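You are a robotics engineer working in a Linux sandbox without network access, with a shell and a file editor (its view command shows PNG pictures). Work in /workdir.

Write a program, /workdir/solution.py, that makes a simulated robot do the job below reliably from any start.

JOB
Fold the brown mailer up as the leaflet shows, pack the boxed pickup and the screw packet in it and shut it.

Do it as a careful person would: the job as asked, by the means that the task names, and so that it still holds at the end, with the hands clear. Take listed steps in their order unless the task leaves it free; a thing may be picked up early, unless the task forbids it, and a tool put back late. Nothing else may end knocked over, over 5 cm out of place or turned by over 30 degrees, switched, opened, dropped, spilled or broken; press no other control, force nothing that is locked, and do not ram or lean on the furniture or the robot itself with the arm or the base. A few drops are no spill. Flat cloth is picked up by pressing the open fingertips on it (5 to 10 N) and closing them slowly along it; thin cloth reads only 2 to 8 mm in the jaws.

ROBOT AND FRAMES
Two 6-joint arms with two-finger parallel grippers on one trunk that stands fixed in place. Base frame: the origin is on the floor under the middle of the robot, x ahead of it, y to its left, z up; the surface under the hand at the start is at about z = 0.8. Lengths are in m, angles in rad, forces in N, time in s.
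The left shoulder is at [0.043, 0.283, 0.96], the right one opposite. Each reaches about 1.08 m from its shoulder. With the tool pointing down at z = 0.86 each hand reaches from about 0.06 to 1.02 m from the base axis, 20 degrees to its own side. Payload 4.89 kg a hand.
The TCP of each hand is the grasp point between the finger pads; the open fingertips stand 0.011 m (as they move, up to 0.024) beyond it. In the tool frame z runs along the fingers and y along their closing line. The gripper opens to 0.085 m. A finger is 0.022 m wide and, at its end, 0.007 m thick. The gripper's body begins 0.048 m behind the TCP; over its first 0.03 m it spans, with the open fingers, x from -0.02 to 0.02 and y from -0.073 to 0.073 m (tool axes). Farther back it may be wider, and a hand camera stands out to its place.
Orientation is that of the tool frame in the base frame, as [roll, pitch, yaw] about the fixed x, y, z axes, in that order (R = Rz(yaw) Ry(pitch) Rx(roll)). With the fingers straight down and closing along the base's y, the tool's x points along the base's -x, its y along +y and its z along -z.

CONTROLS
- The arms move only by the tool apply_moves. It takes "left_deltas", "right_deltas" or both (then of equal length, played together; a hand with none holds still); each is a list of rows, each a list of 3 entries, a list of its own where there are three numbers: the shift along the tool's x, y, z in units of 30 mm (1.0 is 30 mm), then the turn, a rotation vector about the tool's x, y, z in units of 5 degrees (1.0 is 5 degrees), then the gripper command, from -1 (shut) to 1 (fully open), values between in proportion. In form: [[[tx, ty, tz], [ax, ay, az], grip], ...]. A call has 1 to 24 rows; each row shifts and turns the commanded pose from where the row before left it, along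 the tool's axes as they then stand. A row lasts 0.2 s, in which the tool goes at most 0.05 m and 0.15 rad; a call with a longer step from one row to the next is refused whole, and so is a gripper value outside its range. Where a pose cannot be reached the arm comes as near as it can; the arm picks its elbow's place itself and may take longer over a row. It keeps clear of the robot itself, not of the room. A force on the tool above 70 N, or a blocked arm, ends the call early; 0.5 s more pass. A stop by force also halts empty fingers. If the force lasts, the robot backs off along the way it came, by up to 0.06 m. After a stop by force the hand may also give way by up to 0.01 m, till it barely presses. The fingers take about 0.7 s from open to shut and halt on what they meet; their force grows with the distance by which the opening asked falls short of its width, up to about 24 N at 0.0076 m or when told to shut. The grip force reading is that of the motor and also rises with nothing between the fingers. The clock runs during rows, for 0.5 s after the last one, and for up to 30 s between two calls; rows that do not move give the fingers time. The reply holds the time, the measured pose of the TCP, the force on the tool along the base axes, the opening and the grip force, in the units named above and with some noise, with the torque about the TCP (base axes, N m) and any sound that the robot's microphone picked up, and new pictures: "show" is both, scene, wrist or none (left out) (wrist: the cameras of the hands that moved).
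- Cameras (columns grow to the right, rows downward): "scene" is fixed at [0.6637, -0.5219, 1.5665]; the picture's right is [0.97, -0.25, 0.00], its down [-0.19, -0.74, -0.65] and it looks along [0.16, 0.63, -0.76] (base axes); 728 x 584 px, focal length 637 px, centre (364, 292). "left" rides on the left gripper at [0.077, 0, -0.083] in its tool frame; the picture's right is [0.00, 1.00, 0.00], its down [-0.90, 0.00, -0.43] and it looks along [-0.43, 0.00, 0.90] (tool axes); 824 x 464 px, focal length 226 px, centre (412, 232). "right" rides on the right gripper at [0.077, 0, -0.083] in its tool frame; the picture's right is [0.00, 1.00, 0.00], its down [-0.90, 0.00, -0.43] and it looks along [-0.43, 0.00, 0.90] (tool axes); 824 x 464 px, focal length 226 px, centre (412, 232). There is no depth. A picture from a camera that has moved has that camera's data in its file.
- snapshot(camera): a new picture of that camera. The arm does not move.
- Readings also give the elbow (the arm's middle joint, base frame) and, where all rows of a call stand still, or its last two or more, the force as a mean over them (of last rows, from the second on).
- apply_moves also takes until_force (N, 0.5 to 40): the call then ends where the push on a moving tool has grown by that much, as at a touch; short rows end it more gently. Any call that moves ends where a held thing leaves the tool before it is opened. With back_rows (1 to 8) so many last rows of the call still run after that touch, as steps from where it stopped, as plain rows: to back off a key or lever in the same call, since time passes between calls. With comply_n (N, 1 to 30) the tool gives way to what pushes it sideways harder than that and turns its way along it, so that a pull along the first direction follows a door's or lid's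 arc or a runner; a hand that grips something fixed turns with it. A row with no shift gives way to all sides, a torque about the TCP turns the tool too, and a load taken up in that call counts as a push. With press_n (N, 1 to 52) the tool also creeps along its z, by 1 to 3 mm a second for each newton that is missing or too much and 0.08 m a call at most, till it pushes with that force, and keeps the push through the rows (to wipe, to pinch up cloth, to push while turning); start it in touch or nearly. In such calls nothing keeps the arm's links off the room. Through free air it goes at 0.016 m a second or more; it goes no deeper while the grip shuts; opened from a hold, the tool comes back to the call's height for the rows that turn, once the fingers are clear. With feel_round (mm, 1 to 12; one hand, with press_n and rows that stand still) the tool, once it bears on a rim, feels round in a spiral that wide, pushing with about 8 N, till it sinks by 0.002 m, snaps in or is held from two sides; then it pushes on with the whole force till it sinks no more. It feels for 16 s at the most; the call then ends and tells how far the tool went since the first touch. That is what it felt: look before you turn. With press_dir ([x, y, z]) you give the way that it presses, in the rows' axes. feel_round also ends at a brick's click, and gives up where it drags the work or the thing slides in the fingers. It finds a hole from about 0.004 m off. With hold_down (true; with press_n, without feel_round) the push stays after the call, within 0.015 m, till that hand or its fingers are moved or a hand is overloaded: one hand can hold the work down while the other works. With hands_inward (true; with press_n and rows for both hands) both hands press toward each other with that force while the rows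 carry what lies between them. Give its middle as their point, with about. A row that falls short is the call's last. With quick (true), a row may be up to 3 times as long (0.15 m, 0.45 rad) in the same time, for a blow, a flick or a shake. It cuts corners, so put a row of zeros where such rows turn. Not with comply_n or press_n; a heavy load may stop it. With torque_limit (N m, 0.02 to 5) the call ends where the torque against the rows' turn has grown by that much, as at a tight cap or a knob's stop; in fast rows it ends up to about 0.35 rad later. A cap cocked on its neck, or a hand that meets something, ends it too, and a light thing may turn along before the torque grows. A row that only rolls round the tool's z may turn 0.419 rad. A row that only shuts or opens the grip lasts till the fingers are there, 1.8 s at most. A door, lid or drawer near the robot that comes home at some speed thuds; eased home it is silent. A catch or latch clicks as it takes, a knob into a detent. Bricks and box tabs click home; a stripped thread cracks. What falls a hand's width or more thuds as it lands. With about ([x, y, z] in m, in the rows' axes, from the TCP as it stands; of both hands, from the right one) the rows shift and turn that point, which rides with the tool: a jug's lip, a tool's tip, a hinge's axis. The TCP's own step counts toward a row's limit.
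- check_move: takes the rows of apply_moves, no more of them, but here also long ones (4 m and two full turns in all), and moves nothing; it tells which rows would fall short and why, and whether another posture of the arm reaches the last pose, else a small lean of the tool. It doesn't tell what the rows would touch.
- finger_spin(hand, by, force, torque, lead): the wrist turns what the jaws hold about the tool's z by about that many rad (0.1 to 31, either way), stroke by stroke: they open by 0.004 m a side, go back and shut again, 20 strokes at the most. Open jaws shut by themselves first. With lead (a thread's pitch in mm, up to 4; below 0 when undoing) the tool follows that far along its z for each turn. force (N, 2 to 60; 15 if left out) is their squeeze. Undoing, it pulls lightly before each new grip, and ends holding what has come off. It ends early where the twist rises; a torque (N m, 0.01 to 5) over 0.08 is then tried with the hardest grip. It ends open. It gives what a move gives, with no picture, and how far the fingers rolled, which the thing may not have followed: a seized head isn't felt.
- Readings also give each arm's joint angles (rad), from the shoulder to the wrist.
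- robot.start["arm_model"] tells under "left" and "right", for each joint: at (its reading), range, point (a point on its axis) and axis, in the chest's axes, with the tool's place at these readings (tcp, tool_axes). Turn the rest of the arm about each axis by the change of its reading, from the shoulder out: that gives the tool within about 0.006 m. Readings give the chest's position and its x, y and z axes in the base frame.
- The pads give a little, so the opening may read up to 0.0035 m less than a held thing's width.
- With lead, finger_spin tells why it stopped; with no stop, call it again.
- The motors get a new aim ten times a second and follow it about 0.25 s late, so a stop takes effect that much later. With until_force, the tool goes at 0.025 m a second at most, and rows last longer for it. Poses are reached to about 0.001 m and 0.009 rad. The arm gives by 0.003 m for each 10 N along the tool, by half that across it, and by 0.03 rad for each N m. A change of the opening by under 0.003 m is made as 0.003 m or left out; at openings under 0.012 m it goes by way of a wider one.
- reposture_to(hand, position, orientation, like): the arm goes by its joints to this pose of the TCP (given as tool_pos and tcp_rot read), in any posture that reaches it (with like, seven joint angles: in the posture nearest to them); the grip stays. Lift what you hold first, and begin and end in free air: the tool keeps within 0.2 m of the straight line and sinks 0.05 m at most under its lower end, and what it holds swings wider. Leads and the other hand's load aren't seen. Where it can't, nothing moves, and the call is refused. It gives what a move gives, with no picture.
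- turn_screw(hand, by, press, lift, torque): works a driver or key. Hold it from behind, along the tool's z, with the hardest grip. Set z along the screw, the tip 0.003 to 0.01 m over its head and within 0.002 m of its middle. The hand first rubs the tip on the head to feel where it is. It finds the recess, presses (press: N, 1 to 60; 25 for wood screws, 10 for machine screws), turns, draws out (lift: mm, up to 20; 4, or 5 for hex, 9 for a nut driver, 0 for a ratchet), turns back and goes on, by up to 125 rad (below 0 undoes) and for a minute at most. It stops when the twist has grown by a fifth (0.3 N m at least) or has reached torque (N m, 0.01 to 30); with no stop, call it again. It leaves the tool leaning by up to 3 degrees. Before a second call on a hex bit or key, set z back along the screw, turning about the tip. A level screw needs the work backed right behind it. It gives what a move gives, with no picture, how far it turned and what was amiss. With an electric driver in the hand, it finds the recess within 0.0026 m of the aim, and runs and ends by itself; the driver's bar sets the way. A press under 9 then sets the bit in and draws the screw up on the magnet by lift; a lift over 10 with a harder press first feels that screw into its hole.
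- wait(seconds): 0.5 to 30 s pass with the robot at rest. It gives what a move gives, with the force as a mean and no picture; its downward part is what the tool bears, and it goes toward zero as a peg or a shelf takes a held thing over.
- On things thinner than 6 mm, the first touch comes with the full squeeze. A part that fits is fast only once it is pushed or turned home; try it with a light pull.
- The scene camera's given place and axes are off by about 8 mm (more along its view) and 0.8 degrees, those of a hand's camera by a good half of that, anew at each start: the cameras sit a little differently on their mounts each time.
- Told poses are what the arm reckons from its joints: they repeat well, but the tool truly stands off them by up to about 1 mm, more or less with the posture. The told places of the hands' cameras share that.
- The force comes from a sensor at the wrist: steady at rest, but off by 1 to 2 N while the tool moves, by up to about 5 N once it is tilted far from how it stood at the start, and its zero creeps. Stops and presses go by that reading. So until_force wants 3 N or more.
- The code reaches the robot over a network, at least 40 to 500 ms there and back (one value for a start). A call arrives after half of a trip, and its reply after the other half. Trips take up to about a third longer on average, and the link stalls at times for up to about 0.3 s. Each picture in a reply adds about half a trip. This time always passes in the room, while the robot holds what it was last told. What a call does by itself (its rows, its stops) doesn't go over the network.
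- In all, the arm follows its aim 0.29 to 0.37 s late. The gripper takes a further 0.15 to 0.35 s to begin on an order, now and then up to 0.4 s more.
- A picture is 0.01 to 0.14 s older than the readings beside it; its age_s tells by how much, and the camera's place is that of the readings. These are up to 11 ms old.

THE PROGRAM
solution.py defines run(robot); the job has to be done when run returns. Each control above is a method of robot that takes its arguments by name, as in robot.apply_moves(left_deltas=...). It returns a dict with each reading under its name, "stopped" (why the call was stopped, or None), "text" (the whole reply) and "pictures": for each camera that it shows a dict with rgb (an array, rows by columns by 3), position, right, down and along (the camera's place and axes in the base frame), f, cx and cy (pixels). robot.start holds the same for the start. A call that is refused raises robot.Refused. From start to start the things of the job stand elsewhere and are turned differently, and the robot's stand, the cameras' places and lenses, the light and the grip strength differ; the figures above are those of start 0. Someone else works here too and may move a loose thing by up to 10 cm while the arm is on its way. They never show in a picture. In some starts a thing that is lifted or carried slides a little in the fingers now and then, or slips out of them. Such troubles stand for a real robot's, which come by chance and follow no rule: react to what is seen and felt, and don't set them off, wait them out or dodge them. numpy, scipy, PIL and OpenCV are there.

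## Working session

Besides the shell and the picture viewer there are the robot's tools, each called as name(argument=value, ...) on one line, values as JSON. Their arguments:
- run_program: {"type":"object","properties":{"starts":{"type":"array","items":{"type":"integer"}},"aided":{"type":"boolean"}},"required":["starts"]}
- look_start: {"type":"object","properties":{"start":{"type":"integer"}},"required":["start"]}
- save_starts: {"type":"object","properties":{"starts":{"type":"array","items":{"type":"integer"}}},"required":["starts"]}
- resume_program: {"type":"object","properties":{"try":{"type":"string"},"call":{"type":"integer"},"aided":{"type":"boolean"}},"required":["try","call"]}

Start 0 reads:
time_s: 0.0
left_tool_pos: [0.5114, 0.2293, 1.0728]
left_tcp_rot: [-3.141, -0.002, -3.142]
left_force: [0.3, -0.1, 0.1]
left_wrist_torque: [0.02, 0.04, 0.0]
left_width: 0.0853
left_finger_force: 0.0
left_joint angles: [0.122, -0.033, 0.0, 1.784, 1.749, 1.571, 0.122]
left_elbow: [0.0449, 0.415, 1.3849]
right_tool_pos: [0.574, -0.2597, 1.068]
right_tcp_rot: [-3.141, 0.0, -3.141]
right_force: [-0.1, 0.1, 0.3]
right_wrist_torque: [-0.01, -0.01, 0.0]
right_width: 0.0853
right_finger_force: 0.1
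right_joint angles: [0.051, 0.086, 0.0, 1.674, 1.759, 1.571, 0.051]
right_elbow: [0.096, -0.4109, 1.3831]
chest position: [-0.0001, -0.0001, 0.9601]
chest axes: [[1.0, 0.0, 0.0], [0.0, 1.0, 0.0], [0.0, 0.0, 1.0]]
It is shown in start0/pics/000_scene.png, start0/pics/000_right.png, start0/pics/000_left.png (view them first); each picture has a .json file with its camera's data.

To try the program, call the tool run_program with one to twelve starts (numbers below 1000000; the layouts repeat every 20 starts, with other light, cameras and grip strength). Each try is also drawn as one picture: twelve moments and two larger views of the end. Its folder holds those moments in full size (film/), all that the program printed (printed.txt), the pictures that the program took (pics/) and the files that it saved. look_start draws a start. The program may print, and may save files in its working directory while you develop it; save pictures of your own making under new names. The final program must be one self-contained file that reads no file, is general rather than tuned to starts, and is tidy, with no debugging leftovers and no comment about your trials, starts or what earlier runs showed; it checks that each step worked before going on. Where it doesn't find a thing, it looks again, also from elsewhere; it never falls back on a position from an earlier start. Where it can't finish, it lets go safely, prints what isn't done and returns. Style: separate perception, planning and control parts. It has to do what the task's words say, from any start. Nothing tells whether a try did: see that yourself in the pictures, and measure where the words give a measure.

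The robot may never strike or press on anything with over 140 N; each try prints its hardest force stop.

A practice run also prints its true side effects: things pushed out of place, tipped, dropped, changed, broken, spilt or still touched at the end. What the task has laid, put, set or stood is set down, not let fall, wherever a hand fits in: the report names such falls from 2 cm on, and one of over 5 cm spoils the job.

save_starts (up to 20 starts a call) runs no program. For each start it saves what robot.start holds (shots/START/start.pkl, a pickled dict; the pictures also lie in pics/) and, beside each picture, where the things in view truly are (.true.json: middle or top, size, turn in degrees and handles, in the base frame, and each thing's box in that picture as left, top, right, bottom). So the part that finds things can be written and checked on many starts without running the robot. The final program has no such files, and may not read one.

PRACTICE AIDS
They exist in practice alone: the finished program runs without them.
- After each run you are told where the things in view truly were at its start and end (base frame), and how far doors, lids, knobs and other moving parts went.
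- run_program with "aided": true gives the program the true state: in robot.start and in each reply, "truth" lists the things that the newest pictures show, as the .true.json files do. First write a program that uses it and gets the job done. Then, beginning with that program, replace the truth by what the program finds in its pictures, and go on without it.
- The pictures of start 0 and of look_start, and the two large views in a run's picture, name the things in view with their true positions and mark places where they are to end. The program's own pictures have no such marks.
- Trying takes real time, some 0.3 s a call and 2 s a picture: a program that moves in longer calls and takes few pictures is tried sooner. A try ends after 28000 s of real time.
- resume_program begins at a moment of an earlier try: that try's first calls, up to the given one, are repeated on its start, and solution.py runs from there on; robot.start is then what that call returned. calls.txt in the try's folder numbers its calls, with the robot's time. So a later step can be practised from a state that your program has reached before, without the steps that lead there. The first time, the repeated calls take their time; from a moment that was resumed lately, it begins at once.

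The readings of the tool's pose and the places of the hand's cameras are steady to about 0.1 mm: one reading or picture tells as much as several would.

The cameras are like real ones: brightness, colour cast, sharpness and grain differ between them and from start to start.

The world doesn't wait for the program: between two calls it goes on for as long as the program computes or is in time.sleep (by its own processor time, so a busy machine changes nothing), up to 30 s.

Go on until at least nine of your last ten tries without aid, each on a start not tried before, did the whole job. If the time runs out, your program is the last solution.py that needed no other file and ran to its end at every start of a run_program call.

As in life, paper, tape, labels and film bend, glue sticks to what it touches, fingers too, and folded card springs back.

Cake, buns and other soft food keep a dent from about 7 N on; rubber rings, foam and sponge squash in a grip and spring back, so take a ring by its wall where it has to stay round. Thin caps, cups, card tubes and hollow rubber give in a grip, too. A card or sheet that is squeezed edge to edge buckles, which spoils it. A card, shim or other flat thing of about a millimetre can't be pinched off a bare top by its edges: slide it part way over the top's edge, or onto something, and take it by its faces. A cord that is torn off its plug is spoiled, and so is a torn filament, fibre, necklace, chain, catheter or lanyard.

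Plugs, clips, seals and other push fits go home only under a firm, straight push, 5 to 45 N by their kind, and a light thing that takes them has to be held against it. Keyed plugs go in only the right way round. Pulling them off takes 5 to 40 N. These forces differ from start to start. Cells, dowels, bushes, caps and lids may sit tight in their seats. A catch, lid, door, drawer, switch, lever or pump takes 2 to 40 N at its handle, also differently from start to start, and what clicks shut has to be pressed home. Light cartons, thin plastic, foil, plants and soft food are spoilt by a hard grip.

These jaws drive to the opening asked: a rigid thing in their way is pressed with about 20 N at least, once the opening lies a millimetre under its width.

```bash
cd /workdir; ls -laR . | head -50; cat start0/pics/*.json; nproc; free -g; python3 -c "import cv2, scipy, numpy; print(cv2.__version__, scipy.__version__, numpy.__version__)"; pip list 2>/dev/null
```

```text
.:
total 16
drwxr-xr-x  4 agent agent 4096 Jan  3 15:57 .
drwxr-xr-x 22 root  root  4096 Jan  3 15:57 ..
drwxr-xr-x  2 agent agent 4096 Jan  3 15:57 pics
drwxr-xr-x  3 agent agent 4096 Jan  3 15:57 start0

./pics:
total 8
drwxr-xr-x 2 agent agent 4096 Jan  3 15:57 .
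drwxr-xr-x 4 agent agent 4096 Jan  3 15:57 ..

./start0:
total 12
drwxr-xr-x 3 agent agent 4096 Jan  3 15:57 .
drwxr-xr-x 4 agent agent 4096 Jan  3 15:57 ..
drwxr-xr-x 2 agent agent 4096 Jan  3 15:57 pics

./start0/pics:
total 1628
drwxr-xr-x 2 agent agent   4096 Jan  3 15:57 .
drwxr-xr-x 3 agent agent   4096 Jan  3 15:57 ..
-rw-r--r-- 1 agent agent    195 Jan  1  1970 000_left.json
-rw-r--r-- 1 agent agent 414466 Jan  1  1970 000_left.png
-rw-r--r-- 1 agent agent    195 Jan  1  1970 000_right.json
-rw-r--r-- 1 agent agent 594773 Jan  1  1970 000_right.png
-rw-r--r-- 1 agent agent    197 Jan  1  1970 000_scene.json
-rw-r--r-- 1 agent agent 627769 Jan  1  1970 000_scene.png
{"position": [0.4345, 0.2281, 1.1562], "right": [-0.0009, 1.0, -0.001], "down": [0.9028, 0.0012, 0.4302], "along": [0.4302, -0.0005, -0.9028], "f": 225.6, "cx": 412.0, "cy": 232.0, "age_s": 0.05}{"position": [0.4963, -0.2596, 1.1523], "right": [-0.0009, 1.0, -0.0011], "down": [0.9024, 0.0012, 0.431], "along": [0.431, -0.0006, -0.9024], "f": 225.6, "cx": 412.0, "cy": 232.0, "age_s": 0.04}{"position": [0.6637, -0.5219, 1.5665], "right": [0.9677, -0.252, 0.0], "down": [-0.1923, -0.7384, -0.6464], "along": [0.1629, 0.6256, -0.763], "f": 637.0, "cx": 364.0, "cy": 292.0, "age_s": 0.035}2
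               total        used        free      shared  buff/cache   available
Mem:               3           0           3           0           0           3
Swap:              0           0           0
4.12.0 1.16.1 2.3.5
```

View /workdir/start0/pics/000_scene.png

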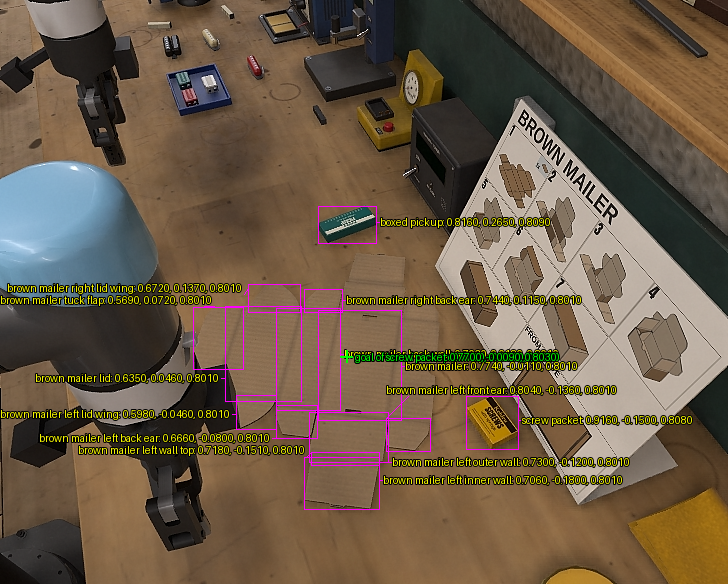

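View /workdir/start0/pics/000_right.png

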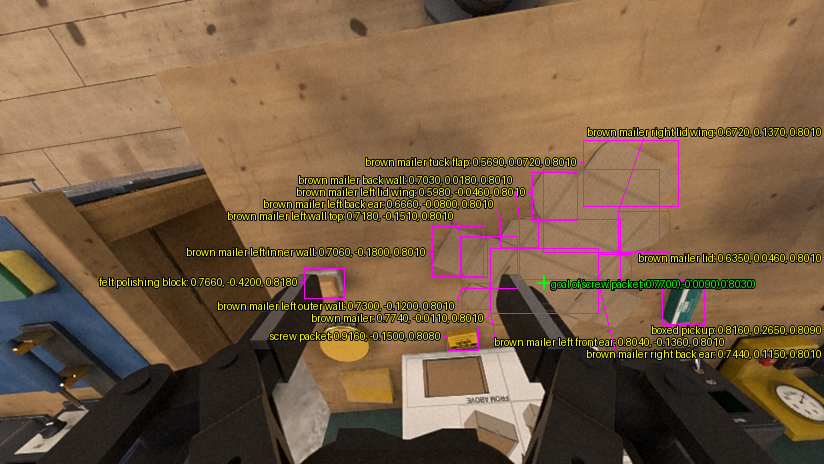

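View /workdir/start0/pics/000_left.png

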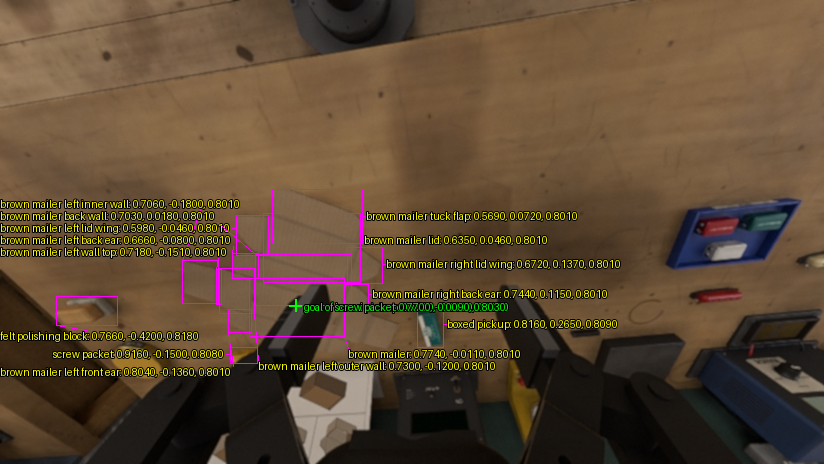

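save_starts(starts=[0,1,2,3,4,5,6,7,8,9,10,11,12,13,14,15,16,17,18,19])

```text
shots/0: start.pkl, pics/000_scene.true.json, pics/000_right.true.json, pics/000_left.true.json
shots/1: start.pkl, pics/000_scene.true.json, pics/000_right.true.json, pics/000_left.true.json
shots/2: start.pkl, pics/000_scene.true.json, pics/000_right.true.json, pics/000_left.true.json
shots/3: start.pkl, pics/000_scene.true.json, pics/000_right.true.json, pics/000_left.true.json
shots/4: start.pkl, pics/000_scene.true.json, pics/000_right.true.json, pics/000_left.true.json
shots/5: start.pkl, pics/000_scene.true.json, pics/000_right.true.json, pics/000_left.true.json
shots/6: start.pkl, pics/000_scene.true.json, pics/000_right.true.json, pics/000_left.true.json
shots/7: start.pkl, pics/000_scene.true.json, pics/000_right.true.json, pics/000_left.true.json
shots/8: start.pkl, pics/000_scene.true.json, pics/000_right.true.json, pics/000_left.true.json
shots/9: start.pkl, pics/000_scene.true.json, pics/000_right.true.json, pics/000_left.true.json
shots/10: start.pkl, pics/000_scene.true.json, pics/000_right.true.json, pics/000_left.true.json
shots/11: start.pkl, pics/000_scene.true.json, pics/000_right.true.json, pics/000_left.true.json
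shots/12: start.pkl, pics/000_scene.true.json, pics/000_right.true.json, pics/000_left.true.json
shots/13: start.pkl, pics/000_scene.true.json, pics/000_right.true.json, pics/000_left.true.json
shots/14: start.pkl, pics/000_scene.true.json, pics/000_right.true.json, pics/000_left.true.json
shots/15: start.pkl, pics/000_scene.true.json, pics/000_right.true.json, pics/000_left.true.json
shots/16: start.pkl, pics/000_scene.true.json, pics/000_right.true.json, pics/000_left.true.json
shots/17: start.pkl, pics/000_scene.true.json, pics/000_right.true.json, pics/000_left.true.json
shots/18: start.pkl, pics/000_scene.true.json, pics/000_right.true.json, pics/000_left.true.json
shots/19: start.pkl, pics/000_scene.true.json, pics/000_right.true.json, pics/000_left.true.json
```

```bash
cd /workdir; ls shots/0 shots/0/pics; cat shots/0/pics/000_scene.true.json; python3 -c "
import pickle
d=pickle.load(open('shots/0/start.pkl','rb'))
for k,v in d.items():
    if k=='pictures':
        for c,p in v.items(): print(c,{a:(b if a!='rgb' else b.shape) for a,b in p.items()})
    else: print(k,':',v)
"
```

```text
shots/0:
pics
start.pkl

shots/0/pics:
000_left.json
000_left.png
000_left.true.json
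000_right.json
000_right.png
000_right.true.json
000_scene.json
000_scene.png
000_scene.true.json
{"time_s": 0.0, "things": [{"name": "brown mailer", "centre": [0.774, -0.011, 0.801], "size": [0.176, 0.093, 0.003], "yaw": 68.0, "tilt": 0, "foot_top_z": [0.8, 0.803], "box": [318, 310, 401, 420]}, {"name": "boxed pickup", "centre": [0.816, 0.265, 0.809], "size": [0.092, 0.036, 0.018], "yaw": -167.0, "tilt": 0, "foot_top_z": [0.8, 0.818], "box": [318, 206, 376, 243]}, {"name": "brown mailer inside", "top": [0.77, -0.009, 0.803], "size": [0.132, 0.066], "yaw": 68.0}, {"name": "screw packet", "centre": [0.916, -0.15, 0.808], "size": [0.06, 0.04, 0.016], "yaw": -76.0, "tilt": 0, "foot_top_z": [0.8, 0.816], "box": [466, 396, 518, 449]}, {"name": "brown mailer left inner wall", "centre": [0.706, -0.18, 0.801], "handles": [[0.698, -0.2, 0.801]], "moves": "turns", "axis": [-0.93, 0.37, 0.0], "pivot": [0.716, -0.154, 0.801], "now": -0.0, "shut_open": [90.0, 0.0], "box": [304, 457, 379, 509]}, {"name": "brown mailer tuck flap", "centre": [0.569, 0.072, 0.801], "handles": [[0.552, 0.079, 0.801]], "moves": "turns", "axis": [0.37, 0.93, 0.0], "pivot": [0.593, 0.062, 0.801], "now": -0.0, "shut_open": [90.0, 0.0], "box": [193, 307, 243, 369]}, {"name": "brown mailer left wall top", "centre": [0.718, -0.151, 0.801], "moves": "turns", "axis": [-0.93, 0.37, 0.0], "pivot": [0.719, -0.147, 0.801], "now": -0.0, "shut_open": [90.0, 0.0], "box": [311, 452, 379, 465]}, {"name": "brown mailer right lid wing", "centre": [0.672, 0.137, 0.801], "handles": [[0.671, 0.159, 0.801]], "moves": "turns", "axis": [0.93, -0.37, 0.0], "pivot": [0.665, 0.116, 0.801], "now": 0.0, "shut_open": [90.0, 0.0], "box": [248, 284, 300, 312]}, {"name": "brown mailer left back ear", "centre": [0.666, -0.08, 0.801], "handles":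 [[0.664, -0.095, 0.801]], "moves": "turns", "axis": [-0.93, 0.37, 0.0], "pivot": [0.671, -0.061, 0.801], "now": 0.0, "shut_open": [90.0, 0.0], "box": [276, 405, 317, 438]}, {"name": "brown mailer left outer wall", "centre": [0.73, -0.12, 0.801], "moves": "turns", "axis": [-0.93, 0.37, 0.0], "pivot": [0.741, -0.093, 0.801], "now": -0.0, "shut_open": [90.0, 0.0], "box": [309, 412, 388, 462]}, {"name": "brown mailer left lid wing", "centre": [0.598, -0.046, 0.801], "handles": [[0.582, -0.062, 0.801]], "moves": "turns", "axis": [-0.93, 0.37, 0.0], "pivot": [0.607, -0.026, 0.801], "now": 0.0, "shut_open": [90.0, 0.0], "box": [236, 395, 276, 429]}, {"name": "brown mailer lid", "centre": [0.635, 0.046, 0.801], "moves": "turns", "axis": [0.37, 0.93, 0.0], "pivot": [0.676, 0.029, 0.801], "now": -0.0, "shut_open": [90.0, 0.0], "box": [225, 306, 301, 401]}, {"name": "felt polishing block", "centre": [0.766, -0.42, 0.818], "size": [0.065, 0.045, 0.036], "yaw": -82.0, "tilt": 0, "foot_top_z": [0.8, 0.836]}, {"name": "brown mailer left front ear", "centre": [0.804, -0.136, 0.801], "handles": [[0.795, -0.148, 0.801]], "moves": "turns", "axis": [-0.93, 0.37, 0.0], "pivot": [0.814, -0.118, 0.801], "now": -0.0, "shut_open": [90.0, 0.0], "box": [386, 418, 430, 451]}, {"name": "brown mailer right back ear", "centre": [0.744, 0.115, 0.801], "handles": [[0.753, 0.127, 0.801]], "moves": "turns", "axis": [0.93, -0.37, 0.0], "pivot": [0.735, 0.097, 0.801], "now": 0.0, "shut_open": [90.0, 0.0], "box": [304, 289, 342, 312]}, {"name": "brown mailer back wall", "centre": [0.703, 0.018, 0.801], "moves": "turns", "axis": [0.37, 0.93, 0.0], "pivot": [0.731, 0.007, 0.801], "now": -0.0, "shut_open": [90.0, 0.0], "box": [276, 308, 340, 410]}]}stopped : None
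text : time_s: 0.0
left_tool_pos: [0.5114, 0.2293, 1.0728]
left_tcp_rot: [-3.141, -0.002, -3.142]
left_force: [0.3, -0.1, 0.1]
left_wrist_torque: [0.02, 0.04, 0.0]
left_width: 0.0853
left_finger_force: 0.0
left_joint angles: [0.122, -0.033, 0.0, 1.784, 1.749, 1.571, 0.122]
left_elbow: [0.0449, 0.415, 1.3849]
right_tool_pos: [0.574, -0.2597, 1.068]
right_tcp_rot: [-3.141, 0.0, -3.141]
right_force: [-0.1, 0.1, 0.3]
right_wrist_torque: [-0.01, -0.01, 0.0]
right_width: 0.0853
right_finger_force: 0.1
right_joint angles: [0.051, 0.086, 0.0, 1.674, 1.759, 1.571, 0.051]
right_elbow: [0.096, -0.4109, 1.3831]
chest position: [-0.0001, -0.0001, 0.9601]
chest axes: [[1.0, 0.0, 0.0], [0.0, 1.0, 0.0], [0.0, 0.0, 1.0]]
time_s : 0.0
left_tool_pos : [0.5114, 0.2293, 1.0728]
left_tcp_rot : [-3.141, -0.002, -3.142]
left_force : [0.3, -0.1, 0.1]
left_wrist_torque : [0.02, 0.04, 0.0]
left_width : 0.0853
left_finger_force : 0.0
left_joint angles : [0.122, -0.033, 0.0, 1.784, 1.749, 1.571, 0.122]
left_elbow : [0.0449, 0.415, 1.3849]
right_tool_pos : [0.574, -0.2597, 1.068]
right_tcp_rot : [-3.141, 0.0, -3.141]
right_force : [-0.1, 0.1, 0.3]
right_wrist_torque : [-0.01, -0.01, 0.0]
right_width : 0.0853
right_finger_force : 0.1
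right_joint angles : [0.051, 0.086, 0.0, 1.674, 1.759, 1.571, 0.051]
right_elbow : [0.096, -0.4109, 1.3831]
chest position : [-0.0001, -0.0001, 0.9601]
chest axes : [[1.0, 0.0, 0.0], [0.0, 1.0, 0.0], [0.0, 0.0, 1.0]]
scene {'position': array([ 0.6637, -0.5219,  1.5665]), 'right': array([ 0.9677, -0.252 ,  0.    ]), 'down': array([-0.1923, -0.7384, -0.6464]), 'along': array([ 0.1629,  0.6256, -0.763 ]), 'f': 637.0, 'cx': 364.0, 'cy': 292.0, 'age_s': 0.035, 'rgb': (584, 728, 3)}
right {'position': array([ 0.4963, -0.2596,  1.1523]), 'right': array([-9.0e-04,  1.0e+00, -1.1e-03]), 'down': array([0.9024, 0.0012, 0.431 ]), 'along': array([ 4.310e-01, -6.000e-04, -9.024e-01]), 'f': 225.6, 'cx': 412.0, 'cy': 232.0, 'age_s': 0.04, 'rgb': (464, 824, 3)}
left {'position': array([0.4345, 0.2281, 1.1562]), 'right': array([-9.e-04,  1.e+00, -1.e-03]), 'down': array([0.9028, 0.0012, 0.4302]), 'along': array([ 4.302e-01, -5.000e-04, -9.028e-01]), 'f': 225.6, 'cx': 412.0, 'cy': 232.0, 'age_s': 0.05, 'rgb': (464, 824, 3)}
arm_model : {'left': {'at': [0.12217, -0.03368, 0.00017, 1.7839, 1.74899, 1.57097, 0.122], 'range': [[-2.96706, 2.96706], [-1.65806, 1.95477], [0.0, 0.0], [0.03491, 2.86234], [-1.15192, 4.76475], [-2.96706, 2.96706], [-3.05433, 3.05433]], 'point': [[0.06, 0.42, 0.0], [0.0432, 0.283, 0.0], [0.0432, 0.283, 0.0], [0.0449, 0.4148, 0.4248], [0.4278, 0.3678, 0.3548], [0.4123, 0.2417, 0.3548], [0.5114, 0.2296, 0.2547]], 'axis': [[0.0, 0.0, -1.0], [0.1219, 0.9925, 0.0], [0.0, 0.0, 0.0], [0.1219, 0.9925, 0.0], [-0.1219, -0.9925, 0.0], [0.9925, -0.1219, -0.0011], [0.0011, -0.0003, 1.0]], 'slides': [False, False, False, False, False, False, False], 'tcp': [0.5113, 0.2296, 0.1127], 'tool_axes': [[-1.0, 0.0001, 0.0011], [0.0001, 1.0, 0.0003], [-0.0011, 0.0003, -1.0]]}, 'right': {'at':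 [0.05061, 0.0857, 0.0, 1.67377, 1.75894, 1.57097, 0.05079], 'range': [[-2.96706, 2.96706], [-1.65806, 1.95477], [0.0, 0.0], [0.03491, 2.86234], [-1.15192, 4.76475], [-2.96706, 2.96706], [-3.05433, 3.05433]], 'point': [[0.06, -0.42, 0.0], [0.053, -0.2822, 0.0], [0.053, -0.2822, 0.0], [0.096, -0.4112, 0.4234], [0.4805, -0.3917, 0.35], [0.4741, -0.2648, 0.35], [0.5739, -0.2598, 0.2499]], 'axis': [[0.0, 0.0, 1.0], [-0.0507, 0.9987, 0.0], [0.0, 0.0, 0.0], [-0.0507, 0.9987, 0.0], [0.0507, -0.9987, 0.0], [-0.9987, -0.0507, 0.0005], [-0.0005, -0.0001, -1.0]], 'slides': [False, False, False, False, False, False, False], 'tcp': [0.5738, -0.2598, 0.1079], 'tool_axes': [[-1.0, 0.0, 0.0005], [0.0, 1.0, -0.0001], [-0.0005, -0.0001, -1.0]]}}
```

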